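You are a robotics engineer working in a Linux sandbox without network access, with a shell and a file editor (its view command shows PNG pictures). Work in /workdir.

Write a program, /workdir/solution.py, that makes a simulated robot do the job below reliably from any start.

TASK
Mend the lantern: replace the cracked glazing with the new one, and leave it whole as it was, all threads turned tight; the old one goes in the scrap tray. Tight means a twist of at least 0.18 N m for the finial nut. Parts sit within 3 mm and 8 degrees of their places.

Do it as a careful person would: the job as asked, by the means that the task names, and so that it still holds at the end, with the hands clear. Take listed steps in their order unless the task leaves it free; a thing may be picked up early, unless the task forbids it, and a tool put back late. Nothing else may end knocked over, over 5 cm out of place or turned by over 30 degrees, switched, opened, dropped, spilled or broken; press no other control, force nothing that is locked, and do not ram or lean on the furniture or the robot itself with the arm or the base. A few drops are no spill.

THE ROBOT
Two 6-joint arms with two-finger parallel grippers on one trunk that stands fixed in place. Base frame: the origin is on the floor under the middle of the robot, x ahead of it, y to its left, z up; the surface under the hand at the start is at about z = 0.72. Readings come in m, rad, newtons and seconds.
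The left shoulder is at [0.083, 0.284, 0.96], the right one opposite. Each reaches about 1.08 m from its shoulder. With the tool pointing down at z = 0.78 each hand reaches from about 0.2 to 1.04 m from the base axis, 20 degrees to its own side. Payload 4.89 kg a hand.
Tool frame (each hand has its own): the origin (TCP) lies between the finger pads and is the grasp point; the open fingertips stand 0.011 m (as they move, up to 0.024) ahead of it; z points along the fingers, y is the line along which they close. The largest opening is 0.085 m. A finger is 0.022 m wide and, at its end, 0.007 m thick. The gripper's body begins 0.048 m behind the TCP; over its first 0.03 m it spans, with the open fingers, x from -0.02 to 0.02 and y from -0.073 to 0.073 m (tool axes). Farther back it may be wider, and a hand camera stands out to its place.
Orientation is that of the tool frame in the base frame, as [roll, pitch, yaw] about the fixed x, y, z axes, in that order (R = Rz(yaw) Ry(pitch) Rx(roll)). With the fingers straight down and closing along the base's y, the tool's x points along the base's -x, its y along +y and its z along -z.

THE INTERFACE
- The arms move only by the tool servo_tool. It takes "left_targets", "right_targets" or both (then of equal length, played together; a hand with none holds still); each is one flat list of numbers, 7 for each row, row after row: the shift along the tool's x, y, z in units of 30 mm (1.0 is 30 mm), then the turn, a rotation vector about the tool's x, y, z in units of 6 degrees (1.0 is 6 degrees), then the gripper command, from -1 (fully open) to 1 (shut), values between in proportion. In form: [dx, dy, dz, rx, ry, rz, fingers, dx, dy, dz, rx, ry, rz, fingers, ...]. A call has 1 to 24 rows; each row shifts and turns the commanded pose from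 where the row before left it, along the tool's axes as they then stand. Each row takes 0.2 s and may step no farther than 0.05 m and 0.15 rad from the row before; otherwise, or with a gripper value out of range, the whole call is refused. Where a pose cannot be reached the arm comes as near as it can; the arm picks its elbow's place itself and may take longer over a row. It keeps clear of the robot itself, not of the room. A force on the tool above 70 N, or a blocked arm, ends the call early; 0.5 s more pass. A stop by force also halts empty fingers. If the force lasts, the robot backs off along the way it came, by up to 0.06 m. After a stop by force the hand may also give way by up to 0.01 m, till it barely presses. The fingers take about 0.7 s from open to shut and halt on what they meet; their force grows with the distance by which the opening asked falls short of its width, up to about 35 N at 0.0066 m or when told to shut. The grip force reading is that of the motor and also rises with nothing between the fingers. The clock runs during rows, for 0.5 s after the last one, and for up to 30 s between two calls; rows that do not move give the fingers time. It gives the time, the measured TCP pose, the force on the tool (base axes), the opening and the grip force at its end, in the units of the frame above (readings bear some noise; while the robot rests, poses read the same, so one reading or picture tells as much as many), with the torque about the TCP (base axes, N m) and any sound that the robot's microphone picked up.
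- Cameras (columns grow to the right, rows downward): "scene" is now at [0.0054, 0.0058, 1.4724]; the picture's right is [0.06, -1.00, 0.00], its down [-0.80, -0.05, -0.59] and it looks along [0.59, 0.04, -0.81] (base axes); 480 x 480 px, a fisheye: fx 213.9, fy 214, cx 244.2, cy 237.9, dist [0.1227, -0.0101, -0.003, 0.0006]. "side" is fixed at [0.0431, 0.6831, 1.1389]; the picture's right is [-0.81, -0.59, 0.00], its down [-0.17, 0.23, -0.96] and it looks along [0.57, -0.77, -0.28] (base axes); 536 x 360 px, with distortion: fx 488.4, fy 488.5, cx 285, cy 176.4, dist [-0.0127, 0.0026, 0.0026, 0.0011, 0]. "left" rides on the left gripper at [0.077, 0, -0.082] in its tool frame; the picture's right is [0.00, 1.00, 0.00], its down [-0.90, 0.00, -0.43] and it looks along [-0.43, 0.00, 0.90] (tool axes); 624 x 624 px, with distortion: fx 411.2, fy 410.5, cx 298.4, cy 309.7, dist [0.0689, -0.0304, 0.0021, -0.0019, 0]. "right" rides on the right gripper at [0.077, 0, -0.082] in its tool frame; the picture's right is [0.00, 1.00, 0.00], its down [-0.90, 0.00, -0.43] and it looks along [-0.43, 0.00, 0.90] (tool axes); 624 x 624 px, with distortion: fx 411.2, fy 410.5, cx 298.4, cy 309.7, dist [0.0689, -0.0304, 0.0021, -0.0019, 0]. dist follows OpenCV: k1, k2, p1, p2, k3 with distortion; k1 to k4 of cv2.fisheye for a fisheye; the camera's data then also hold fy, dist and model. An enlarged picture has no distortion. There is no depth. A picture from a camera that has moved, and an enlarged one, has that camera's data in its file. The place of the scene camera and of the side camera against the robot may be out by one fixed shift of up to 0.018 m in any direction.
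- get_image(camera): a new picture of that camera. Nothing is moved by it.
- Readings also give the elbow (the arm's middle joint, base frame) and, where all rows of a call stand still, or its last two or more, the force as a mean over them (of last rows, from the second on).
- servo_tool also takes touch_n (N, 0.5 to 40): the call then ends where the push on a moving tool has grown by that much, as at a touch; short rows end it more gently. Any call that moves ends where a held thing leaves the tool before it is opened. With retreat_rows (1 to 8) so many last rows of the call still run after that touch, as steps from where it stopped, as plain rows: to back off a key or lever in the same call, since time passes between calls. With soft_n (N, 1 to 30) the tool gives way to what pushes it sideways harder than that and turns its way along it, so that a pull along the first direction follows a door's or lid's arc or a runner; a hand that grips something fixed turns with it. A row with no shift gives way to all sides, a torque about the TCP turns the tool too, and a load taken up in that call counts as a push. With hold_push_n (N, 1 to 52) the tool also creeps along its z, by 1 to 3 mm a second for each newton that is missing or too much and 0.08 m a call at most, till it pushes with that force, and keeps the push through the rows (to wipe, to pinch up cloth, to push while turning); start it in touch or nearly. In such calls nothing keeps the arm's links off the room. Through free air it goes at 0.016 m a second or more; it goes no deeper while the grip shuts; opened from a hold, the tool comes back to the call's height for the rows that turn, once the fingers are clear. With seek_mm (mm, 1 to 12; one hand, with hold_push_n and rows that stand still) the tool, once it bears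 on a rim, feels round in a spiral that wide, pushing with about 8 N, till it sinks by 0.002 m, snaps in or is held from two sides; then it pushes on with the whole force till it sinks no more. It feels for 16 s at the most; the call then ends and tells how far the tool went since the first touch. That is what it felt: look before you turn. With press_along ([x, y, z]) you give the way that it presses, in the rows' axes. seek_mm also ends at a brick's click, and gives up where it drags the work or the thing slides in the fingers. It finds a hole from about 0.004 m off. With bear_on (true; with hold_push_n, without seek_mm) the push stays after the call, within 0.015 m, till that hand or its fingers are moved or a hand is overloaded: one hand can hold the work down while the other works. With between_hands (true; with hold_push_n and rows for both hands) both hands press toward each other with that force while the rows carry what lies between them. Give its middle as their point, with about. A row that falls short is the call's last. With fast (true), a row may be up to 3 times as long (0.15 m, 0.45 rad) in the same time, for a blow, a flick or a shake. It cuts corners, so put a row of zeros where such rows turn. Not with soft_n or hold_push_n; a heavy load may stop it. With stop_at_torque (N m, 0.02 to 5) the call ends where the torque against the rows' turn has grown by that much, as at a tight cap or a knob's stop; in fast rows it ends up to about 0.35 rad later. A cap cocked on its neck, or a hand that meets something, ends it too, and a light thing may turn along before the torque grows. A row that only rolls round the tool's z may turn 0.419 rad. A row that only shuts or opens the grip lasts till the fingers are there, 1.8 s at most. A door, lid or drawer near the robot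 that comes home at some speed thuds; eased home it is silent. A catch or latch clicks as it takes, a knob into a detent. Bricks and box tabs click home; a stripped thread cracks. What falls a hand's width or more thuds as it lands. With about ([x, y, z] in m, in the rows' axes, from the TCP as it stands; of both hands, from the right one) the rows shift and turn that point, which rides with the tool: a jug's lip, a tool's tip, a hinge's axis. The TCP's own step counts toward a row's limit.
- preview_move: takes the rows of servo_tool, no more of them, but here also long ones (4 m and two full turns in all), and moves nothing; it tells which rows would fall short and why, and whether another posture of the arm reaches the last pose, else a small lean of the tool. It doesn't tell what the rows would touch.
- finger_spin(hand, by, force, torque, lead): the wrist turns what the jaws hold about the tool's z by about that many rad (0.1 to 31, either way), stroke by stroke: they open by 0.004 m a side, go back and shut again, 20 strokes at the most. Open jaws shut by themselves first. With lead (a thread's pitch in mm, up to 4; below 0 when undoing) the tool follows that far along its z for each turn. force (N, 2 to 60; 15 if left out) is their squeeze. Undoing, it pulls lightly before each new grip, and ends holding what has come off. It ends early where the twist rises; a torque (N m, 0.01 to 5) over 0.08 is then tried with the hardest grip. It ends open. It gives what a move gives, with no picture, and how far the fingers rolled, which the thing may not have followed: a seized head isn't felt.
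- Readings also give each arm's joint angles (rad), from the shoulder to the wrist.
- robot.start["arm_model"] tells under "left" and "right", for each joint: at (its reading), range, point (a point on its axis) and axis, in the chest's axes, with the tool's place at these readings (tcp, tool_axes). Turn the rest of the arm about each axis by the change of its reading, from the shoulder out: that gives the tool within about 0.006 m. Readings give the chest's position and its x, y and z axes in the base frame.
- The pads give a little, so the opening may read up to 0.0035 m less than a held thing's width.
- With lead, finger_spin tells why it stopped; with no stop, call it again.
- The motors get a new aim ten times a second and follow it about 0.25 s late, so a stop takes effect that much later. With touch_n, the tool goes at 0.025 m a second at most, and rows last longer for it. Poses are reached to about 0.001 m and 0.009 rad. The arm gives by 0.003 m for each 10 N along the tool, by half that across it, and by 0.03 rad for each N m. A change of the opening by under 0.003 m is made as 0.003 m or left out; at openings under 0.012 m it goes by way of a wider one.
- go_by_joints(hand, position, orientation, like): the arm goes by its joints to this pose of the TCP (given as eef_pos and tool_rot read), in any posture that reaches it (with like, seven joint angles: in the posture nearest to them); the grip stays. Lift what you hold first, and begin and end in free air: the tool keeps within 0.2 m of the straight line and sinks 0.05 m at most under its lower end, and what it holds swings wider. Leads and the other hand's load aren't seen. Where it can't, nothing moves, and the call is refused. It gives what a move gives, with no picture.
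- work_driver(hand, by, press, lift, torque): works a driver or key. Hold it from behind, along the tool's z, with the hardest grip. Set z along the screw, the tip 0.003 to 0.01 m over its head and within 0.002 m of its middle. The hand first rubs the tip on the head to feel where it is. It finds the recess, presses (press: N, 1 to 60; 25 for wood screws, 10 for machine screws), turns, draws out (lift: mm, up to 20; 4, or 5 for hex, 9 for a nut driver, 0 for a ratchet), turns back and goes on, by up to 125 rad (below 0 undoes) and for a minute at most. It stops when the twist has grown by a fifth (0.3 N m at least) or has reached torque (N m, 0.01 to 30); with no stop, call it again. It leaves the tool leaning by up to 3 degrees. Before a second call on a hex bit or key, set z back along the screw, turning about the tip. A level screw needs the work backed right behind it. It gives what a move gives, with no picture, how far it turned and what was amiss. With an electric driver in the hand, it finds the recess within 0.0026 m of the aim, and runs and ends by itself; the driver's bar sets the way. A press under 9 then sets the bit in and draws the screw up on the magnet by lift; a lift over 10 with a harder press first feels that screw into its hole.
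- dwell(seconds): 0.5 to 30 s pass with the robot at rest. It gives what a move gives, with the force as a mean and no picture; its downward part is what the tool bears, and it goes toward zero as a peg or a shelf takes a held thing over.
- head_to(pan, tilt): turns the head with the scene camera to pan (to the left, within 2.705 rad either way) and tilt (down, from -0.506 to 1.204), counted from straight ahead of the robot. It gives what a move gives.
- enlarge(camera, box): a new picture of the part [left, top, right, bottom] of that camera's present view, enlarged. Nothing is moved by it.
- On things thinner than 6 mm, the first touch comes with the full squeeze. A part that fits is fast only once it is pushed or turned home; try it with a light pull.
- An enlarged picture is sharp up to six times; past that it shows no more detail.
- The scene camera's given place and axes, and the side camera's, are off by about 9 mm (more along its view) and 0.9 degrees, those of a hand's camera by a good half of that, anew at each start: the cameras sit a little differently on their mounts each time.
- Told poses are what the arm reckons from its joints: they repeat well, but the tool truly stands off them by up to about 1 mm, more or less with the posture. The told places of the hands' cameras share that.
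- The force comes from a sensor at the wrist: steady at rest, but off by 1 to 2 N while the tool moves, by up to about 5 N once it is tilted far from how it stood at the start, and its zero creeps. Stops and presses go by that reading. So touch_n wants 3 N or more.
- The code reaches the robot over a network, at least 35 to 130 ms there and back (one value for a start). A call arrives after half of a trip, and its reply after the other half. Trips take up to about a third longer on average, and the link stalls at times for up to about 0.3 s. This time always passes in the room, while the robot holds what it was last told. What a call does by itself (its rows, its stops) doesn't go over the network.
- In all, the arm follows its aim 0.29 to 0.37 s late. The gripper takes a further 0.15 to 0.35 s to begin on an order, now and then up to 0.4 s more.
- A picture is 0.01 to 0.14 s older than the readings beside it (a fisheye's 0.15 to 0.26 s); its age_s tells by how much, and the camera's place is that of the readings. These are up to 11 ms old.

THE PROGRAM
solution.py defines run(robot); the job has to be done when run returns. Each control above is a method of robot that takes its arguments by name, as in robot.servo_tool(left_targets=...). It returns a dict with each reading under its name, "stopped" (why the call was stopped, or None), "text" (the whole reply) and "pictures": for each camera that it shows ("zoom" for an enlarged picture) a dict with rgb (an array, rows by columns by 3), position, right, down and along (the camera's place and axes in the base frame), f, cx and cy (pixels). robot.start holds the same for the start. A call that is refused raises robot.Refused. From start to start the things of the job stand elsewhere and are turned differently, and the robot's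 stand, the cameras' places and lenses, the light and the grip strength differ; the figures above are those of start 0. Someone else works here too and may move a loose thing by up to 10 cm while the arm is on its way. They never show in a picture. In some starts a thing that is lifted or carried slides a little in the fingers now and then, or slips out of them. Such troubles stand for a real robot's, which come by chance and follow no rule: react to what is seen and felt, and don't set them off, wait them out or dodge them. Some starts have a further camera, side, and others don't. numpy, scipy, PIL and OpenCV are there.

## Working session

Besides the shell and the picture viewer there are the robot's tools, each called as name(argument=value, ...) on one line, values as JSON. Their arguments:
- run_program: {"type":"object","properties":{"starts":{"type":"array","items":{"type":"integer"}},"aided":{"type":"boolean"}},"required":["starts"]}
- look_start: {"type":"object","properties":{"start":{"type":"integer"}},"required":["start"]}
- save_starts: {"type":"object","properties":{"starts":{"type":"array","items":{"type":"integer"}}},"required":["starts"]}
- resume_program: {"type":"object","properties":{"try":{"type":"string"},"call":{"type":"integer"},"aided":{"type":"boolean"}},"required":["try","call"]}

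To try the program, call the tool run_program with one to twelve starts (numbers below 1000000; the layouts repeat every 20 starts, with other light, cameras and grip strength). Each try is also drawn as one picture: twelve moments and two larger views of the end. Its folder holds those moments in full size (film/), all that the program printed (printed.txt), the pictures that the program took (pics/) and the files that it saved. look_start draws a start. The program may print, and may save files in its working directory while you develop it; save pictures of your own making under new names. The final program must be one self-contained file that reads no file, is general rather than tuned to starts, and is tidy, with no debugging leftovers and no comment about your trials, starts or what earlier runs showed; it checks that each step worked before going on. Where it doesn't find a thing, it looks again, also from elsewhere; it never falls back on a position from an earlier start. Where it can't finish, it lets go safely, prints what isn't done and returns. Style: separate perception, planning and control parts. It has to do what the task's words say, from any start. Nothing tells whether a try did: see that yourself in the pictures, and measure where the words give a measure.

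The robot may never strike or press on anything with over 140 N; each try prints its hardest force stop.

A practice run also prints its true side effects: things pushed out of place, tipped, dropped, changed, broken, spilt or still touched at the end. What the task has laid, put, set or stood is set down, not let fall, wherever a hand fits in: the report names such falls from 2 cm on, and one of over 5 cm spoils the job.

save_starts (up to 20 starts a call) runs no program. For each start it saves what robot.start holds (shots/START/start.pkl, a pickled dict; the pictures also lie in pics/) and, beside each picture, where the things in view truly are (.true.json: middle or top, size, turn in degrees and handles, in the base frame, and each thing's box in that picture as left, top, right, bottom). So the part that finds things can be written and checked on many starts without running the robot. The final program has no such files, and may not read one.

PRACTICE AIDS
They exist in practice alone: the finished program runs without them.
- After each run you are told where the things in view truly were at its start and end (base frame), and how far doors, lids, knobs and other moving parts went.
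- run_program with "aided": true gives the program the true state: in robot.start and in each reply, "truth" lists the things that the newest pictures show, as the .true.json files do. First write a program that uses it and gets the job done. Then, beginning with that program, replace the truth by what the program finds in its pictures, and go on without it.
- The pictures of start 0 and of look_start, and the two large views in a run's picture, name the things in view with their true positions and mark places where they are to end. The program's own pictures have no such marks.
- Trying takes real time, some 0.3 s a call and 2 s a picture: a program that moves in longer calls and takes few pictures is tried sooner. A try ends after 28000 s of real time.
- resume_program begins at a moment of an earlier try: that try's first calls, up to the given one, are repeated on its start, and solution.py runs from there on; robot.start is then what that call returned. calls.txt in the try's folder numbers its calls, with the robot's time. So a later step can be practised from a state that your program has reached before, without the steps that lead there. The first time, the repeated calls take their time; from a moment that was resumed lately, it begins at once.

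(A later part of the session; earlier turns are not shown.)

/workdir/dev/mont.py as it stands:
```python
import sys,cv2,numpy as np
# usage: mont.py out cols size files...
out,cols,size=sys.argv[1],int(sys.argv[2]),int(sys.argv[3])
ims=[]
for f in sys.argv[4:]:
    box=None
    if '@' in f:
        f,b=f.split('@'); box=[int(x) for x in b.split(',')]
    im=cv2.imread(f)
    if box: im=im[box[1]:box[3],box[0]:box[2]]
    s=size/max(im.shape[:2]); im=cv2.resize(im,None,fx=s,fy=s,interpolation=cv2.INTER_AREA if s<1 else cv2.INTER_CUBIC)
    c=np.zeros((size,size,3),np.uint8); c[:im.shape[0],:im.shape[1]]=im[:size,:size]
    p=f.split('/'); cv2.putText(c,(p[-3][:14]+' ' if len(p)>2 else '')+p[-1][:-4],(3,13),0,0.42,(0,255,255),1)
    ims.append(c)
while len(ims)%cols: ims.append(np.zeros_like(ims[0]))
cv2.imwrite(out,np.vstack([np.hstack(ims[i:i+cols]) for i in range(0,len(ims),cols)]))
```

resume_program(try="004_start0", call=21, aided=true)

```text
start 0: the program ran to its end; ended at 327 s after 60 calls; force stops 0; side effects: none; picture: runs/005_start0/film.png
truly, at the start (base frame, m): new glazing middle [0.504, 0.278, 0.757], turned 34.0 degrees; lantern roof middle [0.49, 0.05, 0.846], turned -90.0 degrees; finial nut middle [0.49, 0.05, 0.874], turned -90.0 degrees; cracked glazing middle [0.49, 0.05, 0.811], turned -90.0 degrees; lantern scrap top [0.49, -0.115, 0.733], turned -90.0 degrees; scrap tray middle [0.49, -0.115, 0.74], turned -90.0 degrees; lantern foot middle [0.49, 0.05, 0.799], turned -90.0 degrees; stern lantern board middle [0.54, 0.05, 0.724], turned -90.0 degrees; stern lantern leaflet middle [0.818, 0.104, 0.853], turned -86.0 degrees
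truly, at the end (base frame, m): new glazing middle [0.504, 0.278, 0.757], turned 34.0 degrees; lantern roof middle [0.615, 0.05, 0.742], turned -90.0 degrees; finial nut middle [0.526, 0.012, 0.764], turned 92.0 degrees; cracked glazing middle [0.491, -0.102, 0.761], turned -83.0 degrees; lantern scrap top [0.49, -0.115, 0.733], turned -90.0 degrees; lantern foot middle [0.49, 0.05, 0.799], turned -90.0 degrees; stern lantern board middle [0.54, 0.05, 0.724], turned -90.0 degrees; scrap tray middle [0.49, -0.115, 0.74], turned -90.0 degrees; stern lantern leaflet middle [0.818, 0.104, 0.853], turned -86.0 degrees
 ff 34.7 stop None
touch t 292.8 [0.6149, 0.0505, 0.7498] [3.098, -0.005, 0.454] F [0.6, -0.8, -0.2] T [0.13, 0.04, 0.0] w 0.0648 ff 34.7 stop stopped in row 9 (right hand): the force on the tool changed by as much as was asked; the commanded pose now lies on the row's line, as far along as the tool got
 t 295.1 [0.6148, 0.0504, 0.7498] [3.098, -0.005, 0.454] F [0.1, -1.0, -0.7] T [0.15, 0.01, 0.01] w 0.0853 ff 0.2 stop None
     finial nut [0.526, 0.012, 0.764] 92.0 0
     lantern roof [0.615, 0.05, 0.742] -90.0 0
     cracked glazing [0.49, 0.05, 0.811] -90.0 0
     new glazing [0.504, 0.278, 0.757] 34.0 0
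     lantern foot [0.49, 0.05, 0.799] -90.0 0
     finial nut [0.526, 0.012, 0.764] 92.0 0
     lantern roof [0.615, 0.05, 0.742] -90.0 0
     cracked glazing [0.49, 0.05, 0.811] -90.0 0
     new glazing [0.504, 0.278, 0.757] 34.0 0
     lantern foot [0.49, 0.05, 0.799] -90.0 0
 t 300.3 [0.4894, 0.0505, 0.8399] [3.098, -0.005, 0.454] F [0.7, -0.3, -0.6] T [0.06, 0.1, -0.01] w 0.0853 ff 0.0 stop None
grip glazing t 302.7 [0.4894, 0.0504, 0.84] [3.098, -0.007, 0.454] F [0.3, -0.1, -0.5] T [0.03, 0.06, -0.01] w 0.058 ff 34.2 stop None
pull t 304.8 [0.4906, 0.0498, 0.8503] [3.098, -0.007, 0.454] F [0.1, -0.9, -1.2] T [0.12, 0.01, -0.02] w 0.058 ff 34.7 stop None
pull t 309.6 [0.4894, 0.0494, 0.9502] [3.098, -0.005, 0.454] F [0.4, -0.9, -0.9] T [0.15, 0.06, -0.02] w 0.058 ff 34.4 stop None
     finial nut [0.526, 0.012, 0.764] 92.0 0
     lantern roof [0.615, 0.05, 0.742] -90.0 0
     cracked glazing [0.49, 0.049, 0.921] -90.0 0
     new glazing [0.504, 0.278, 0.757] 34.0 0
     lantern foot [0.49, 0.05, 0.799] -90.0 0
 t 312.1 [0.4878, -0.0448, 0.9295] [3.093, -0.006, 0.428] F [-0.1, -0.3, -1.0] T [0.06, -0.02, -0.01] w 0.058 ff 34.4 stop None
touch t 321.1 [0.4849, -0.0775, 0.8449] [3.067, -0.012, 0.385] F [0.2, -0.2, -0.8] T [0.04, 0.01, -0.01] w 0.058 ff 34.4 stop None
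 t 323.1 [0.485, -0.0775, 0.8449] [3.067, -0.012, 0.385] F [0.3, -0.4, -0.9] T [0.06, 0.02, 0.0] w 0.0724 ff 0.1 stop None
     finial nut [0.526, 0.012, 0.764] 92.0 0
     lantern roof [0.615, 0.05, 0.742] -90.0 0
     cracked glazing [0.491, -0.102, 0.761] -83.0 0
     new glazing [0.504, 0.278, 0.757] 34.0 0
     lantern foot [0.49, 0.05, 0.799] -90.0 0
     finial nut [0.526, 0.012, 0.764] 92.0 0
     lantern roof [0.615, 0.05, 0.742] -90.0 0
     cracked glazing [0.491, -0.102, 0.761] -83.0 0
     new glazing [0.504, 0.278, 0.757] 34.0 0
     lantern foot [0.49, 0.05, 0.799] -90.0 0
```

```bash
cd /workdir; grep -v '^     ' runs/005_start0/printed.txt | cut -c1-190 | head -24; cd runs/005_start0/pics; ls *.png | tr '\n' ' '; python3 /workdir/dev/mont.py /workdir/v/m.png 4 450 *zoom.png
```

```text
 t 248.4 [0.4896, 0.0499, 0.8921] [3.14, -0.005, 0.155] F [0.7, 0.1, -0.7] T [0.01, 0.1, -0.02] w 0.0384 ff 0.0 stop None
grip t 250.8 [0.4896, 0.0499, 0.8921] [3.14, -0.005, 0.155] F [0.7, 0.0, -0.4] T [0.03, 0.11, 0.0] w 0.0252 ff 35.0 stop None
pull t 252.5 [0.4897, 0.0498, 0.8939] [3.14, -0.005, 0.155] F [0.3, -0.4, -1.5] T [0.06, 0.06, -0.02] w 0.0252 ff 35.1 stop None
pull t 254.3 [0.4897, 0.0498, 0.8959] [3.14, -0.005, 0.155] F [0.4, -0.4, -2.0] T [0.06, 0.06, -0.03] w 0.0252 ff 34.1 stop None
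pull t 256.0 [0.4896, 0.0497, 0.8978] [3.14, -0.005, 0.155] F [0.6, -0.2, -1.7] T [0.04, 0.1, -0.01] w 0.0252 ff 35.0 stop None
pull t 257.8 [0.4896, 0.0497, 0.9003] [3.14, -0.004, 0.155] F [1.0, -0.2, -1.6] T [0.03, 0.14, -0.01] w 0.0252 ff 34.6 stop None
 t 259.3 [0.49, 0.0505, 0.9295] [3.14, -0.004, 0.154] F [0.0, -0.7, -1.4] T [0.11, 0.02, -0.01] w 0.0252 ff 35.2 stop None
 t 260.9 [0.4897, 0.0515, 0.9297] [3.14, -0.003, 0.541] F [0.3, -0.9, -1.2] T [0.13, 0.06, -0.02] w 0.0252 ff 34.6 stop None
 t 262.9 [0.501, 0.0397, 0.9212] [3.13, -0.005, 0.518] F [-0.2, -0.8, -1.1] T [0.13, -0.03, -0.01] w 0.0252 ff 35.1 stop None
touch t 271.4 [0.5246, 0.014, 0.8721] [3.112, -0.003, 0.473] F [0.8, -0.2, -0.5] T [0.03, 0.12, -0.02] w 0.0252 ff 34.8 stop stopped in row 3 (right hand): the force on the tool changed by a
 t 273.8 [0.5247, 0.0139, 0.872] [3.11, -0.005, 0.471] F [2.6, -1.8, 0.6] T [0.17, 0.06, -0.03] w 0.052 ff 0.1 stop None
 t 279.6 [0.4899, 0.0502, 0.8534] [3.098, -0.005, 0.456] F [0.4, -0.3, -0.9] T [0.04, 0.05, 0.0] w 0.0853 ff 0.0 stop None
grip roof t 281.9 [0.4899, 0.0502, 0.8536] [3.098, -0.005, 0.454] F [1.0, -0.1, -0.3] T [0.02, 0.14, 0.0] w 0.0648 ff 35.1 stop None
pull t 284.1 [0.4898, 0.0503, 0.8638] [3.098, -0.005, 0.454] F [1.3, -0.6, -1.9] T [0.08, 0.19, -0.02] w 0.0648 ff 35.1 stop None
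pull t 287.1 [0.4896, 0.05, 0.9202] [3.098, -0.005, 0.454] F [0.2, -1.1, -1.5] T [0.16, 0.02, -0.02] w 0.0648 ff 34.6 stop None
 t 290.4 [0.6148, 0.0505, 0.7697] [3.098, -0.005, 0.454] F [0.0, -0.4, -1.2] T [0.1, -0.01, 0.0] w 0.0648 ff 34.7 stop None
touch t 292.8 [0.6149, 0.0505, 0.7498] [3.098, -0.005, 0.454] F [0.6, -0.8, -0.2] T [0.13, 0.04, 0.0] w 0.0648 ff 34.7 stop stopped in row 9 (right hand): the force on the tool changed by as
 t 295.1 [0.6148, 0.0504, 0.7498] [3.098, -0.005, 0.454] F [0.1, -1.0, -0.7] T [0.15, 0.01, 0.01] w 0.0853 ff 0.2 stop None
 t 300.3 [0.4894, 0.0505, 0.8399] [3.098, -0.005, 0.454] F [0.7, -0.3, -0.6] T [0.06, 0.1, -0.01] w 0.0853 ff 0.0 stop None
grip glazing t 302.7 [0.4894, 0.0504, 0.84] [3.098, -0.007, 0.454] F [0.3, -0.1, -0.5] T [0.03, 0.06, -0.01] w 0.058 ff 34.2 stop None
pull t 304.8 [0.4906, 0.0498, 0.8503] [3.098, -0.007, 0.454] F [0.1, -0.9, -1.2] T [0.12, 0.01, -0.02] w 0.058 ff 34.7 stop None
pull t 309.6 [0.4894, 0.0494, 0.9502] [3.098, -0.005, 0.454] F [0.4, -0.9, -0.9] T [0.15, 0.06, -0.02] w 0.058 ff 34.4 stop None
 t 312.1 [0.4878, -0.0448, 0.9295] [3.093, -0.006, 0.428] F [-0.1, -0.3, -1.0] T [0.06, -0.02, -0.01] w 0.058 ff 34.4 stop None
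touch t 321.1 [0.4849, -0.0775, 0.8449] [3.067, -0.012, 0.385] F [0.2, -0.2, -0.8] T [0.04, 0.01, -0.01] w 0.058 ff 34.4 stop None
036_side.png 037_zoom.png 039_zoom.png 042_right.png 052_right.png 054_right.png 056_right.png 059_zoom.png 060_right.png 063_zoom.png 064_right.png 071_right.png 073_right.png 076_right.png 078_zoom.png 081_zoom.png 082_right.png 090_right.png 093_right.png 094_zoom.png 
```

View /workdir/v/m.png

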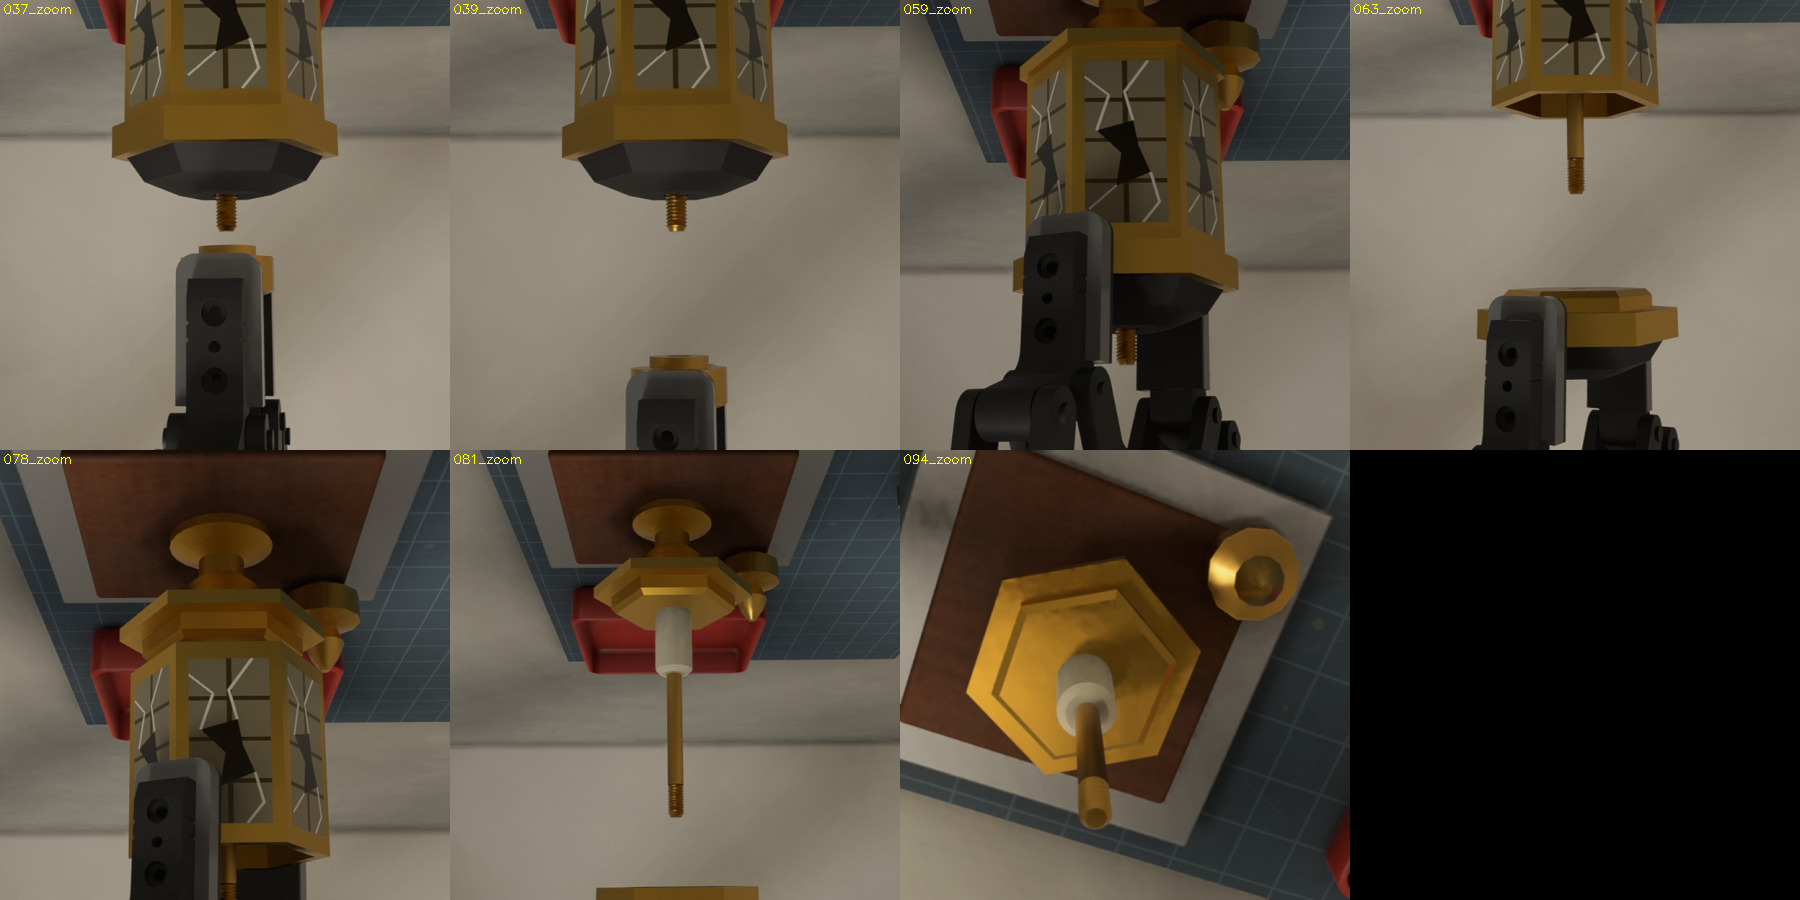

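```bash
cd /workdir; cat > dev/base.py <<'EOF'
import numpy as np, cv2, pickle
from scipy.spatial.transform import Rotation as Rot
R0=np.diag([-1.,1.,-1.])
def rz(a): return Rot.from_rotvec([0,0,a]).as_matrix()
def ori(yaw,tilt=(0,0)): return Rot.from_rotvec([tilt[0],tilt[1],0]).as_matrix()@rz(yaw)@R0
def split(R,near):
    z=-R[:,2]; ax=np.cross([0,0,1],z); s=np.linalg.norm(ax)
    t=ax/s*np.arctan2(s,z[2]) if s>1e-9 else np.zeros(3)
    M=Rot.from_rotvec(-t).as_matrix()@R@R0
    y=np.arctan2(M[1,0],M[0,0])
    return near+(y-near+np.pi)%(2*np.pi)-np.pi,t[:2]
def gcmd(w): return float(np.clip(1-2*w/0.0853,-1,1))
class Arm:
    def __init__(s,robot,side):
        s.r=robot; s.side=side; s.last=robot.start; s.g=gcmd(s.width) if s.last[side+'_finger_force']<5 else 1.0
    def rd(s,k): return np.array(s.last[s.side+'_'+k])
    pos=property(lambda s:s.rd('eef_pos'))
    rot=property(lambda s:Rot.from_euler('xyz',s.rd('tool_rot')).as_matrix())
    width=property(lambda s:float(s.rd('width')))
    force=property(lambda s:s.rd('wrist_force'))
    torque=property(lambda s:s.rd('torque'))
    @property
    def yt(s):
        j=s.rd('joint angles')
        return split(s.rot,j[0]-j[6] if s.side=='right' else j[6]-j[0])
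    def play(s,rows,**kw):
        for i in range(0,len(rows),24):
            s.last=s.r.servo_tool(**{s.side+'_targets':[float(x) for r in rows[i:i+24] for x in r]},**kw)
            if s.last['stopped']: break
        return s.last
    def go(s,p,yaw=None,tilt=(0,0),step=0.04,ang=0.14,g=None,hold=0,**kw):
        if g is not None: s.g=g
        p=np.array(p,float); p0=s.pos; y0,t0=s.yt; yaw=y0 if yaw is None else yaw; t=np.array(tilt,float)
        n=int(max(1,np.ceil(np.linalg.norm(p-p0)/step),np.ceil((abs(yaw-y0)+np.linalg.norm(t-t0))/ang)))
        rows=[]
        for i in range(n):
            Ra=ori(y0+(yaw-y0)*i/n,t0+(t-t0)*i/n); Rb=ori(y0+(yaw-y0)*(i+1)/n,t0+(t-t0)*(i+1)/n)
            rows.append(list(Ra.T@(p-p0)/n/0.03)+list(Rot.from_matrix(Ra.T@Rb).as_rotvec()/np.radians(6))+[s.g])
        return s.play(rows+[[0]*6+[s.g]]*hold,**kw)
    def fine(s,p,yaw=None,tilt=(0,0),**kw):
        s.go(p,yaw,tilt,hold=1,**kw)
        for i in range(2):
            if np.linalg.norm(s.pos-p)<0.0003: break
            s.go(p,yaw,tilt,hold=1)
    def grip(s,g,n=1):
        s.g=g; return s.play([[0]*6+[g]]*n)
    def along(s,d,step=0.01,hold=0,**kw):
        n=int(np.ceil(abs(d)/step)); return s.play([[0,0,d/n/0.03,0,0,0,s.g]]*n+[[0]*6+[s.g]]*hold,**kw)
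    def roll(s,a,step=0.41,hold=0,**kw):
        n=int(np.ceil(abs(a)/step)); return s.play([[0,0,0,0,0,a/n/np.radians(6),s.g]]*n+[[0]*6+[s.g]]*hold,**kw)
    def show(s,tag=''):
        l=s.last;d=s.side;y,t=s.yt
        ex=[x for x in l['text'].split('\n') if not x.startswith(('left_','right_','chest','head','t:','right joints','left joints'))]
        print(f"{tag:10s} t{l['t']} {l[d+'_eef_pos']} y{np.degrees(y):.1f} tl{np.degrees(t).round(1)} F{l[d+'_wrist_force']} T{l[d+'_torque']} w{l[d+'_width']} ff{l[d+'_finger_force']}",(l['stopped'] or '')[:70],[e[:90] for e in ex] or '')
def truth(rep):
    return {x['name']:x for x in rep['truth']}
def tr(robot,cam='side',names=('finial nut','lantern roof','cracked glazing','new glazing','lantern foot')):
    T=truth(robot.get_image(camera=cam))
    print('    ',' | '.join(f"{k.split()[0] if 'glaz' in k else k.split()[1]} {T[k]['centre']} {T[k]['yaw']} {T[k]['tilt']}" for k in names if k in T))
    return T
EOF
cat dev/base.py > solution.py; cat >> solution.py <<'EOF'
def run(robot):
    T=truth(robot.start)
    L=np.array(T['lantern foot']['centre'][:2])
    a=Arm(robot,'right')
    j1=0.62; y0=j1-2.88
    a.go([*L,0.95],y0,g=gcmd(0.045)); a.show()
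    a.fine([*L,0.886],y0,step=0.02); a.show()
    z=0.886
    for k in range(10):
        a.grip(1); a.show('grip')
        a.roll(-np.radians(330)); a.show('rolled')
        tr(robot,names=('finial nut','lantern foot'))
        z+=0.00092
        if k>=4:
            a.along(-0.003,step=0.001,hold=2); a.show('pull')
            if a.force[2]>-3.5: break
            a.along(0.002)
        a.grip(gcmd(0.04)); 
        a.roll(np.radians(330)); a.fine([*L,z],y0); a.show('back')
    a.along(-0.03); a.show()
    a.roll(a.yt[0]); a.show()
    P=L+[0.115,-0.2]
    a.go([*P,0.93],0); a.fine([*P,0.77],0); a.show()
    tr(robot,'right')
    a.along(0.03,step=0.002,touch_n=4); a.show('touch')
    a.grip(gcmd(0.05)); tr(robot,'right')
    a.go([*P,0.82]); tr(robot,'right')
    a.go([*P,0.93],g=-1)
    a.go([*L,0.93],0);tr(robot,'right')
    a.fine([*L,0.858],0,step=0.02); a.show()
    a.grip(1); a.show('grip roof');tr(robot,'right')
    a.along(-0.06,touch_n=10); a.show('pull')
    tr(robot,'right')
    P=L+[0.115,-0.09]
    a.go([*P,0.92],0); a.go([*P,0.77],0); a.show()
    a.along(0.03,step=0.002,touch_n=4); a.show('touch')
    a.grip(-1); 
    a.go([*P,0.82]); tr(robot,'right')
    a.go([*P,0.93])
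    a.go([*L,0.93],0);tr(robot,'right')
    a.fine([*L,0.835],0,step=0.02); a.show()
    a.grip(1); a.show('grip glazing');tr(robot,'right')
    a.along(-0.105,touch_n=10); a.show('pull')
    tr(robot,'right')
    P=L+[0,-0.165]
    a.go([*P,0.94],0); a.go([*P,0.80],0); a.show()
    a.along(0.03,step=0.002,touch_n=4); a.show('touch')
    a.grip(gcmd(0.07))
    a.go([*P,0.93]); tr(robot,'right')
    a.go([*L,0.93],0,g=-1);T=tr(robot,'right')
    G=np.array(T['new glazing']['centre'][:2]); gy=(T['new glazing']['yaw']+90+30)%60-30; gy=np.radians(gy)
    a.go([*G,0.93],gy); tr(robot,'right')
    a.fine([*G,0.83],gy); tr(robot,'right')
    a.fine([*G,0.781],gy); tr(robot,'right')
    a.grip(1); a.show('grip new');tr(robot,'right')
    a.go([*G,0.94]); a.fine([*L,0.94],0);tr(robot,'right')
    a.fine([*L,0.85],0,step=0.02);tr(robot,'right')
    a.along(0.03,step=0.002,touch_n=6); a.show('touch');tr(robot,'right')
    a.grip(-1);tr(robot,'right')
    a.go([*L,0.93],0);T=tr(robot,'right')
    P=np.array(T['lantern roof']['centre'][:2])
    a.go([*P,0.93],0); a.fine([*P,0.754],0); a.grip(1); a.show('grip roof'); tr(robot,'right')
    a.go([*P,0.91],0); a.fine([*L,0.91],0); tr(robot,'right')
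    a.along(0.06,step=0.002,touch_n=6); a.show('touch');tr(robot,'right')
    a.grip(-1);tr(robot,'right')
    a.go([*L,0.93],0);T=tr(robot,'right')
    P=np.array(T['finial nut']['centre'][:2])
    a.go([*P,0.93],0,g=gcmd(0.05)); a.fine([*P,0.756],0); tr(robot,'right'); a.grip(1); a.show('grip nut'); tr(robot,'right')
    a.go([*P,0.91],0); a.fine([*L,0.91],0); tr(robot,'right')
    a.along(0.03,step=0.002,touch_n=6); a.show('touch');tr(robot,'right')
EOF
```

```text
(no output)
```

run_program(starts=[0], aided=true)

```text
start 0: the program ran to its end; ended at 230 s after 163 calls; force stops 3, the hardest at 93 N; side effects: lantern finial is still touched; picture: runs/006_start0/film.png
truly, at the start (base frame, m): new glazing middle [0.504, 0.278, 0.757], turned 34.0 degrees; lantern roof middle [0.49, 0.05, 0.846], turned -90.0 degrees; finial nut middle [0.49, 0.05, 0.874], turned -90.0 degrees; cracked glazing middle [0.49, 0.05, 0.811], turned -90.0 degrees; lantern scrap top [0.49, -0.115, 0.733], turned -90.0 degrees; scrap tray middle [0.49, -0.115, 0.74], turned -90.0 degrees; lantern foot middle [0.49, 0.05, 0.799], turned -90.0 degrees; stern lantern board middle [0.54, 0.05, 0.724], turned -90.0 degrees; stern lantern leaflet middle [0.818, 0.104, 0.853], turned -86.0 degrees
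truly, at the end (base frame, m): new glazing middle [0.504, 0.278, 0.757], turned 34.0 degrees; lantern roof middle [0.49, 0.05, 0.828], turned -90.0 degrees; finial nut middle [0.49, 0.05, 0.88], turned -138.0 degrees; cracked glazing middle [0.491, -0.115, 0.761], turned -90.0 degrees; lantern scrap top [0.49, -0.115, 0.733], turned -90.0 degrees; lantern foot middle [0.49, 0.05, 0.799], turned -90.0 degrees; stern lantern board middle [0.54, 0.05, 0.724], turned -90.0 degrees; scrap tray middle [0.49, -0.115, 0.74], turned -90.0 degrees; stern lantern leaflet middle [0.818, 0.104, 0.853], turned -86.0 degrees
49, 0.05, 0.799] -90.0 0
grip roof  t196.3 [0.6047, -0.0393, 0.7536] y-0.1 tl[ 0.5 -0.4] F[0.5, -0.9, -0.2] T[0.13, 0.08, -0.01] w0.056 ff35.0  ['stops so far: 3, the hardest at 93 N']
     nut [0.606, -0.15, 0.744] -138.0 0 | roof [0.605, -0.039, 0.742] -90.0 0 | cracked [0.491, -0.115, 0.761] -90.0 0 | new [0.504, 0.278, 0.757] 34.0 0 | foot [0.49, 0.05, 0.799] -90.0 0
     nut [0.606, -0.15, 0.744] -138.0 0 | roof [0.49, 0.05, 0.899] -90.0 1 | cracked [0.491, -0.115, 0.761] -90.0 0 | new [0.504, 0.278, 0.757] 34.0 0 | foot [0.49, 0.05, 0.799] -90.0 0
touch      t209.7 [0.4902, 0.0504, 0.8509] y-0.1 tl[0.2 0.2] F[-0.1, 0.7, -1.0] T[-0.09, -0.01, -0.01] w0.056 ff34.6  ['stops so far: 3, the hardest at 93 N']
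     nut [0.606, -0.15, 0.744] -138.0 0 | roof [0.49, 0.051, 0.839] -90.0 1 | cracked [0.491, -0.115, 0.761] -90.0 0 | new [0.504, 0.278, 0.757] 34.0 0 | foot [0.49, 0.05, 0.799] -90.0 0
     nut [0.606, -0.15, 0.744] -138.0 0 | roof [0.49, 0.05, 0.828] -90.0 1 | cracked [0.491, -0.115, 0.761] -90.0 0 | new [0.504, 0.278, 0.757] 34.0 0 | foot [0.49, 0.05, 0.799] -90.0 0
     nut [0.606, -0.15, 0.744] -138.0 0 | roof [0.49, 0.05, 0.828] -90.0 1 | cracked [0.491, -0.115, 0.761] -90.0 0 | new [0.504, 0.278, 0.757] 34.0 0 | foot [0.49, 0.05, 0.799] -90.0 0
     nut [0.606, -0.15, 0.744] -138.0 0 | roof [0.49, 0.05, 0.828] -90.0 1 | cracked [0.491, -0.115, 0.761] -90.0 0 | new [0.504, 0.278, 0.757] 34.0 0 | foot [0.49, 0.05, 0.799] -90.0 0
grip nut   t220.7 [0.6055, -0.1497, 0.7561] y0.1 tl[0.2 0. ] F[-0.3, 0.4, -0.8] T[-0.04, -0.04, -0.02] w0.0252 ff34.9  ['stops so far: 3, the hardest at 93 N']
     nut [0.606, -0.15, 0.744] -138.0 0 | roof [0.49, 0.05, 0.828] -90.0 1 | cracked [0.491, -0.115, 0.761] -90.0 0 | new [0.504, 0.278, 0.757] 34.0 0 | foot [0.49, 0.05, 0.799] -90.0 0
     nut [0.49, 0.05, 0.898] -138.0 0 | roof [0.49, 0.05, 0.828] -90.0 1 | cracked [0.491, -0.115, 0.761] -90.0 0 | new [0.504, 0.278, 0.757] 34.0 0 | foot [0.49, 0.05, 0.799] -90.0 0
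touch      t230.0 [0.49, 0.0501, 0.8919] y0.1 tl[ 0.1 -0.4] F[-0.2, -1.0, -0.5] T[0.17, -0.04, -0.02] w0.0252 ff34.5 stopped in row 13 (right hand): the force on the tool changed by as mu ['stops so far: 3, the hardest at 93 N', 'stopped in row 13 (right hand): the force on the tool changed by as much as was asked; the']
     nut [0.49, 0.05, 0.88] -138.0 0 | roof [0.49, 0.05, 0.828] -90.0 1 | cracked [0.491, -0.115, 0.761] -90.0 0 | new [0.504, 0.278, 0.757] 34.0 0 | foot [0.49, 0.05, 0.799] -90.0 0
```

```bash
cd /workdir; cat runs/006_start0/printed.txt | grep -v '^     .*|.*|' | cut -c1-170
```

```text
           t4.2 [0.4896, 0.0494, 0.9496] y-129.6 tl[-0.3  0.1] F[0.2, 0.3, -0.2] T[-0.04, 0.02, -0.01] w0.0452 ff0.1  
           t7.2 [0.4899, 0.0501, 0.8859] y-129.6 tl[-0.2 -0.5] F[-0.3, 0.9, -1.1] T[-0.12, -0.04, -0.01] w0.0452 ff0.0  
grip       t8.7 [0.4899, 0.0501, 0.8859] y-129.6 tl[-0.2 -0.5] F[0.3, 0.8, -0.7] T[-0.16, -0.02, -0.01] w0.0256 ff34.4  
rolled     t12.5 [0.4901, 0.05, 0.8869] y200.6 tl[ 0.1 -0.2] F[0.6, -0.1, 2.0] T[-0.06, 0.11, -0.03] w0.0256 ff35.0  
     nut [0.49, 0.05, 0.875] -121.0 0 | foot [0.49, 0.05, 0.799] -90.0 0
back       t21.1 [0.4901, 0.0508, 0.8871] y-129.7 tl[ 0.  -0.1] F[0.0, -0.3, -0.9] T[0.05, -0.01, 0.01] w0.0396 ff0.1  
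grip       t22.5 [0.4902, 0.0503, 0.8871] y-129.8 tl[-0.1  0.2] F[1.6, -1.3, -0.6] T[-0.17, -0.11, -0.01] w0.0256 ff34.8  
rolled     t26.3 [0.4901, 0.0502, 0.8878] y200.3 tl[-0.1 -0. ] F[3.3, -2.3, 1.6] T[-0.06, 0.17, -0.04] w0.0256 ff34.7  
     nut [0.49, 0.05, 0.876] -151.0 0 | foot [0.49, 0.05, 0.799] -90.0 0
back       t35.5 [0.4907, 0.05, 0.888] y-129.6 tl[ 0.  -0.3] F[0.0, 0.0, -0.7] T[0.02, -0.01, -0.01] w0.0396 ff0.2  
grip       t37.0 [0.49, 0.0503, 0.8879] y-129.6 tl[ 0.2 -0.2] F[-1.4, 1.5, 0.4] T[0.08, 0.11, -0.03] w0.0256 ff34.8  
rolled     t40.8 [0.4907, 0.0503, 0.8889] y200.4 tl[0. 0.] F[-0.3, 0.5, 1.9] T[-0.04, 0.09, -0.04] w0.0256 ff34.0  
     nut [0.49, 0.05, 0.877] 180.0 0 | foot [0.49, 0.05, 0.799] -90.0 0
back       t49.4 [0.4895, 0.0501, 0.8889] y-129.5 tl[-0.1 -0.1] F[0.7, 0.3, -0.9] T[-0.05, 0.1, 0.0] w0.0396 ff0.0  
grip       t51.0 [0.4897, 0.05, 0.8889] y-129.5 tl[-0.1 -0.2] F[1.6, 0.1, -0.6] T[-0.12, 0.11, -0.01] w0.0256 ff34.7  
rolled     t54.7 [0.4894, 0.0498, 0.89] y200.3 tl[-0.1  0.1] F[0.2, -0.2, 2.4] T[-0.09, 0.05, -0.03] w0.0256 ff34.8  
     nut [0.49, 0.05, 0.877] 150.0 0 | foot [0.49, 0.05, 0.799] -90.0 0
back       t63.5 [0.49, 0.0505, 0.8902] y-129.6 tl[0. 0.] F[-0.2, 0.1, -0.4] T[-0.01, -0.05, 0.0] w0.0396 ff0.1  
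grip       t64.9 [0.4901, 0.0504, 0.8902] y-129.6 tl[0. 0.] F[0.5, -0.6, 0.0] T[-0.01, -0.07, -0.02] w0.0256 ff35.3  
rolled     t68.6 [0.4901, 0.0502, 0.8911] y200.6 tl[ 0.1 -0.1] F[2.9, 1.0, 1.2] T[-0.07, 0.01, -0.03] w0.0256 ff34.7  
     nut [0.49, 0.05, 0.878] 121.0 0 | foot [0.49, 0.05, 0.799] -90.0 0
pull       t70.5 [0.49, 0.0501, 0.8911] y200.5 tl[ 0.1 -0.1] F[4.1, 1.4, -6.0] T[0.01, -0.04, -0.01] w0.0256 ff34.5  
back       t80.0 [0.4892, 0.0497, 0.8904] y-129.6 tl[-0.3  0.3] F[-0.3, 0.5, -1.2] T[-0.09, -0.04, -0.01] w0.0396 ff0.0  
grip       t81.5 [0.4894, 0.0495, 0.8904] y-129.6 tl[-0.4  0.3] F[0.5, -2.5, -0.4] T[-0.11, 0.07, -0.04] w0.0256 ff34.8  
rolled     t85.3 [0.4892, 0.05, 0.8912] y200.5 tl[-0.  -0.1] F[0.5, -0.8, 1.6] T[-0.04, 0.0, -0.04] w0.0256 ff34.7  
     nut [0.49, 0.05, 0.879] 91.0 0 | foot [0.49, 0.05, 0.799] -90.0 0
pull       t87.1 [0.4892, 0.05, 0.8912] y200.4 tl[-0.1 -0. ] F[0.6, 0.8, -6.6] T[-0.06, 0.05, 0.01] w0.0256 ff34.9  
back       t96.7 [0.4893, 0.0501, 0.8925] y-129.4 tl[ 0.1 -0.3] F[0.2, 1.0, -1.1] T[-0.14, 0.03, 0.0] w0.0396 ff0.0  
grip       t98.0 [0.4897, 0.0499, 0.8926] y-129.7 tl[0.1 0.1] F[1.4, -1.0, -0.7] T[-0.05, 0.08, -0.03] w0.0256 ff34.9  
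rolled     t101.8 [0.4897, 0.0503, 0.893] y200.5 tl[0.1 0. ] F[-0.1, 0.0, 2.2] T[-0.04, 0.0, -0.01] w0.0256 ff35.5  
     nut [0.49, 0.051, 0.88] 62.0 0 | foot [0.49, 0.05, 0.799] -90.0 0
pull       t103.6 [0.4898, 0.0503, 0.8952] y200.4 tl[0.1 0. ] F[0.5, 0.4, -1.6] T[-0.04, 0.06, -0.01] w0.0256 ff35.0  
           t105.0 [0.4897, 0.0502, 0.925] y200.4 tl[0.1 0. ] F[-0.1, 0.0, -0.7] T[0.01, -0.02, -0.02] w0.0256 ff35.0  
           t107.5 [0.4896, 0.0501, 0.9258] y0.3 tl[-0. -0.] F[-0.1, 0.4, -0.8] T[-0.03, -0.02, -0.01] w0.0256 ff34.9  
           t113.6 [0.605, -0.1501, 0.7695] y0.3 tl[ 0.1 -0.1] F[0.3, 0.4, -1.3] T[-0.06, 0.02, -0.02] w0.0256 ff35.1  
touch      t115.9 [0.6059, -0.1497, 0.7571] y0.3 tl[ 0.1 -0.1] F[0.0, -0.2, 1.0] T[0.05, 0.0, -0.01] w0.0256 ff34.8 stopped in row 9 (right hand): the force on the tool c
           t126.4 [0.4896, 0.0497, 0.8579] y0.1 tl[-0.2 -0. ] F[-0.3, 0.4, -0.3] T[-0.04, -0.03, -0.01] w0.0853 ff0.1  
grip roof  t128.7 [0.4896, 0.0496, 0.8581] y0.1 tl[-0.3 -0. ] F[-0.3, 0.3, 0.0] T[-0.01, -0.04, -0.01] w0.056 ff34.6  
pull       t131.9 [0.4898, 0.0494, 0.9181] y0.1 tl[-0.2 -0. ] F[-0.9, -0.2, -1.1] T[0.05, -0.13, -0.01] w0.056 ff34.5  
           t135.1 [0.6052, -0.0389, 0.7702] y0.1 tl[0.2 0.1] F[-0.3, 0.0, -1.1] T[0.01, -0.04, -0.02] w0.056 ff34.6  
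touch      t137.8 [0.6051, -0.0388, 0.7545] y0.1 tl[0.2 0.1] F[0.6, 0.4, 0.0] T[-0.07, 0.03, 0.0] w0.056 ff34.8 stopped in row 10 (right hand): the force on the tool chan
           t146.5 [0.4899, 0.0499, 0.8351] y0.3 tl[-0.   0.1] F[-0.1, 0.4, -0.1] T[-0.03, -0.01, -0.01] w0.0853 ff0.0  
grip glazing t148.3 [0.4899, 0.05, 0.8353] y0.2 tl[0.1 0.1] F[0.0, 0.0, 0.2] T[0.04, 0.02, -0.02] w0.05 ff33.6  
pull       t153.3 [0.4896, 0.05, 0.9389] y0.2 tl[-0.   0.1] F[-0.2, -0.9, -1.4] T[0.15, -0.03, -0.01] w0.05 ff33.1  
           t156.7 [0.4901, -0.1152, 0.8005] y-0.1 tl[-0.  -0.1] F[0.0, 0.2, -0.7] T[0.0, 0.01, -0.01] w0.05 ff33.2  
touch      t159.3 [0.4907, -0.1151, 0.7852] y-0.1 tl[-0.  -0.1] F[-0.5, -0.9, 0.3] T[0.18, -0.08, 0.0] w0.05 ff33.9 stopped in row 10 (right hand): the force on the tool 
grip new   t174.0 [0.5027, 0.2444, 0.9296] y3.1 tl[0.5 0.5] F[0.1, -0.7, -0.8] T[0.1, 0.02, -0.02] w0.0 ff29.0  
touch      t185.1 [0.4932, 0.051, 0.893] y-0.1 tl[ 0.5 -0.8] F[0.6, -0.6, 0.0] T[0.11, 0.1, -0.02] w0.0 ff28.1 stopped in row 3 (right hand): the force on the tool change
grip roof  t196.3 [0.6047, -0.0393, 0.7536] y-0.1 tl[ 0.5 -0.4] F[0.5, -0.9, -0.2] T[0.13, 0.08, -0.01] w0.056 ff35.0  ['stops so far: 3, the hardest at 93 N']
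touch      t209.7 [0.4902, 0.0504, 0.8509] y-0.1 tl[0.2 0.2] F[-0.1, 0.7, -1.0] T[-0.09, -0.01, -0.01] w0.056 ff34.6  ['stops so far: 3, the hardest at 93 N']
grip nut   t220.7 [0.6055, -0.1497, 0.7561] y0.1 tl[0.2 0. ] F[-0.3, 0.4, -0.8] T[-0.04, -0.04, -0.02] w0.0252 ff34.9  ['stops so far: 3, the hardest at 93 N']
touch      t230.0 [0.49, 0.0501, 0.8919] y0.1 tl[ 0.1 -0.4] F[-0.2, -1.0, -0.5] T[0.17, -0.04, -0.02] w0.0252 ff34.5 stopped in row 13 (right hand): the force on the tool
```

```bash
cd /workdir; python3 -c "
import pickle
for i in range(20):
    s=pickle.load(open(f'shots/{i}/start.pkl','rb'))
    print(i,s['pictures']['side']['position'],s['pictures']['scene']['position'],s['pictures']['right']['f'],s['pictures']['right']['cx'],s['pictures']['right']['cy'],s['pictures']['right']['dist'],s['pictures']['right']['rgb'].shape, s['arm_model']['right']['point'][0])
"; cat dev/base.py > solution.py; cat >> solution.py <<'EOF'
def run(robot):
    b=Arm(robot,'left'); b.go([0.33,0.72,1.1],0.8); b.show()
    robot.head_to(pan=0.6,tilt=0.6); robot.get_image(camera='scene')
    robot.head_to(pan=0.0,tilt=0.9); robot.get_image(camera='scene')
    a=Arm(robot,'right')
    cp,cR=a.pos,a.rot
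    def cmd(p,yaw,hold=0,step=0.04):
        nonlocal cp,cR
        R=ori(yaw); p=np.array(p,float); rv=Rot.from_matrix(cR.T@R).as_rotvec()
        n=int(max(1,np.ceil(np.linalg.norm(p-cp)/step),np.ceil(np.linalg.norm(rv)/0.14)))
        rows=[list((cR@Rot.from_rotvec(rv*i/n).as_matrix()).T@(p-cp)/n/0.03)+list(rv/n/np.radians(6))+[-1] for i in range(n)]
        a.play(rows+[[0]*6+[-1]]*hold); cp,cR=p,R
        y,t=a.yt
        print('cmd',p.round(4),'hold',hold,'err mm',((a.pos-p)*1000).round(1),'deg',np.degrees([*t,y-yaw]).round(2),a.last['t'])
    def wait():
        a.play([[0]*6+[-1]]*3);y,t=a.yt; print('      wait err',((a.pos-cp)*1000).round(1),np.degrees(t).round(2))
    for p,y in [([0.5,0,0.95],0),([0.6,-0.15,0.95],0.5),([0.5,0,0.95],0),([0.55,0.1,1.0],-1),([0.5,0,0.95],0),([0.5,0,0.90],0),([0.5,0,0.95],0)]:
        cmd(p,y); wait()
    p=np.array([0.5,0,0.95])
    for d in [[.0003,0,0],[.0003,0,0],[.0003,0,0],[-.0003,0,0],[-.0003,0,0],[-.001,0,0],[0,.0005,0],[0,.0005,0],[0,-.0005,0],[0,-.0005,0],[0,0,-.002],[0,0,-.002],[0,0,-.002],[0,0,-.01],[0,0,-.01],[0,0,-.01]]:
        p=p+d; cmd(p,0,hold=1,step=0.002)
    for p,y in [([0.5,0.28,0.95],0),([0.5,0.38,0.95],0),([0.4,0.38,0.85],1.5),([0.72,0.34,0.85],0),([0.8,0.3,0.95],0),([0.35,0.1,0.95],0)]:
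        cmd(p,y,hold=1); print(a.rd('joint angles'))
        if p[0]==0.4: robot.get_image(camera='scene')
EOF
```

```text
0 [0.0431 0.6831 1.1389] [0.0054 0.0058 1.4724] 411.2 298.4 309.7 [ 0.0689 -0.0304  0.0021 -0.0019  0.    ] (624, 624, 3) [0.06, -0.42, 0.0]
1 [0.0204 0.9023 1.1415] [-0.0312 -0.0388  1.4515] 411.2 298.4 309.7 [ 0.0689 -0.0304  0.0021 -0.0019  0.    ] (624, 624, 3) [0.06, -0.42, 0.0]
2 [0.2017 0.5846 1.0937] [0.0152 0.0049 1.4845] 411.2 298.4 309.7 [ 0.0689 -0.0304  0.0021 -0.0019  0.    ] (624, 624, 3) [0.06, -0.42, 0.0]
3 [-0.0706  1.168   1.269 ] [0.026  0.0263 1.5107] 411.2 298.4 309.7 [ 0.0689 -0.0304  0.0021 -0.0019  0.    ] (624, 624, 3) [0.06, -0.42, 0.0]
4 [0.1807 0.6622 1.1645] [-0.0252 -0.0283  1.4515] 411.2 298.4 309.7 [ 0.0689 -0.0304  0.0021 -0.0019  0.    ] (624, 624, 3) [0.06, -0.42, 0.0]
5 [ 0.1879 -0.4379  1.248 ] [0.0221 0.0449 1.5161] 411.2 298.4 309.7 [ 0.0689 -0.0304  0.0021 -0.0019  0.    ] (624, 624, 3) [0.06, -0.42, 0.0]
6 [0.2203 1.0314 1.274 ] [0.0145 0.0136 1.4847] 411.2 298.4 309.7 [ 0.0689 -0.0304  0.0021 -0.0019  0.    ] (624, 624, 3) [0.06, -0.42, 0.0]
7 [0.1351 0.9502 1.2167] [ 0.0091 -0.0629  1.5078] 411.2 298.4 309.7 [ 0.0689 -0.0304  0.0021 -0.0019  0.    ] (624, 624, 3) [0.06, -0.42, 0.0]
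8 [0.2805 0.6233 1.1043] [0.0033 0.004  1.47  ] 411.2 298.4 309.7 [ 0.0689 -0.0304  0.0021 -0.0019  0.    ] (624, 624, 3) [0.06, -0.42, 0.0]
9 [-0.2325  0.872   1.2889] [-1.0000e-03 -1.2500e-02  1.4664e+00] 411.2 298.4 309.7 [ 0.0689 -0.0304  0.0021 -0.0019  0.    ] (624, 624, 3) [0.06, -0.42, 0.0]
10 [0.2418 0.6675 1.0616] [ 0.0095 -0.0085  1.4774] 411.2 298.4 309.7 [ 0.0689 -0.0304  0.0021 -0.0019  0.    ] (624, 624, 3) [0.06, -0.42, 0.0]
11 [0.0151 0.9803 1.1465] [0.0112 0.0118 1.4799] 411.2 298.4 309.7 [ 0.0689 -0.0304  0.0021 -0.0019  0.    ] (624, 624, 3) [0.06, -0.42, 0.0]
12 [0.0196 0.8917 1.2253] [1.1000e-03 3.8000e-03 1.4678e+00] 411.2 298.4 309.7 [ 0.0689 -0.0304  0.0021 -0.0019  0.    ] (624, 624, 3) [0.06, -0.42, 0.0]
13 [0.3159 0.7173 1.0705] [ 0.0059 -0.0093  1.4733] 411.2 298.4 309.7 [ 0.0689 -0.0304  0.0021 -0.0019  0.    ] (624, 624, 3) [0.06, -0.42, 0.0]
14 [0.2629 1.0341 1.3101] [ 2.0000e-04 -1.8600e-02  1.4688e+00] 411.2 298.4 309.7 [ 0.0689 -0.0304  0.0021 -0.0019  0.    ] (624, 624, 3) [0.06, -0.42, 0.0]
15 [0.3277 0.7292 1.0716] [ 0.0071 -0.0131  1.4751] 411.2 298.4 309.7 [ 0.0689 -0.0304  0.0021 -0.0019  0.    ] (624, 624, 3) [0.06, -0.42, 0.0]
16 [-0.3277  1.1877  1.4854] [ 0.015  -0.0067  1.4845] 411.2 298.4 309.7 [ 0.0689 -0.0304  0.0021 -0.0019  0.    ] (624, 624, 3) [0.06, -0.42, 0.0]
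17 [0.0978 0.6689 1.2413] [0.0033 0.017  1.4717] 411.2 298.4 309.7 [ 0.0689 -0.0304  0.0021 -0.0019  0.    ] (624, 624, 3) [0.06, -0.42, 0.0]
18 [0.2006 0.9989 1.2172] [-0.0112 -0.0418  1.4663] 411.2 298.4 309.7 [ 0.0689 -0.0304  0.0021 -0.0019  0.    ] (624, 624, 3) [0.06, -0.42, 0.0]
19 [0.0457 0.4892 1.1486] [1.3900e-02 1.0000e-04 1.4827e+00] 411.2 298.4 309.7 [ 0.0689 -0.0304  0.0021 -0.0019  0.    ] (624, 624, 3) [0.06, -0.42, 0.0]
```

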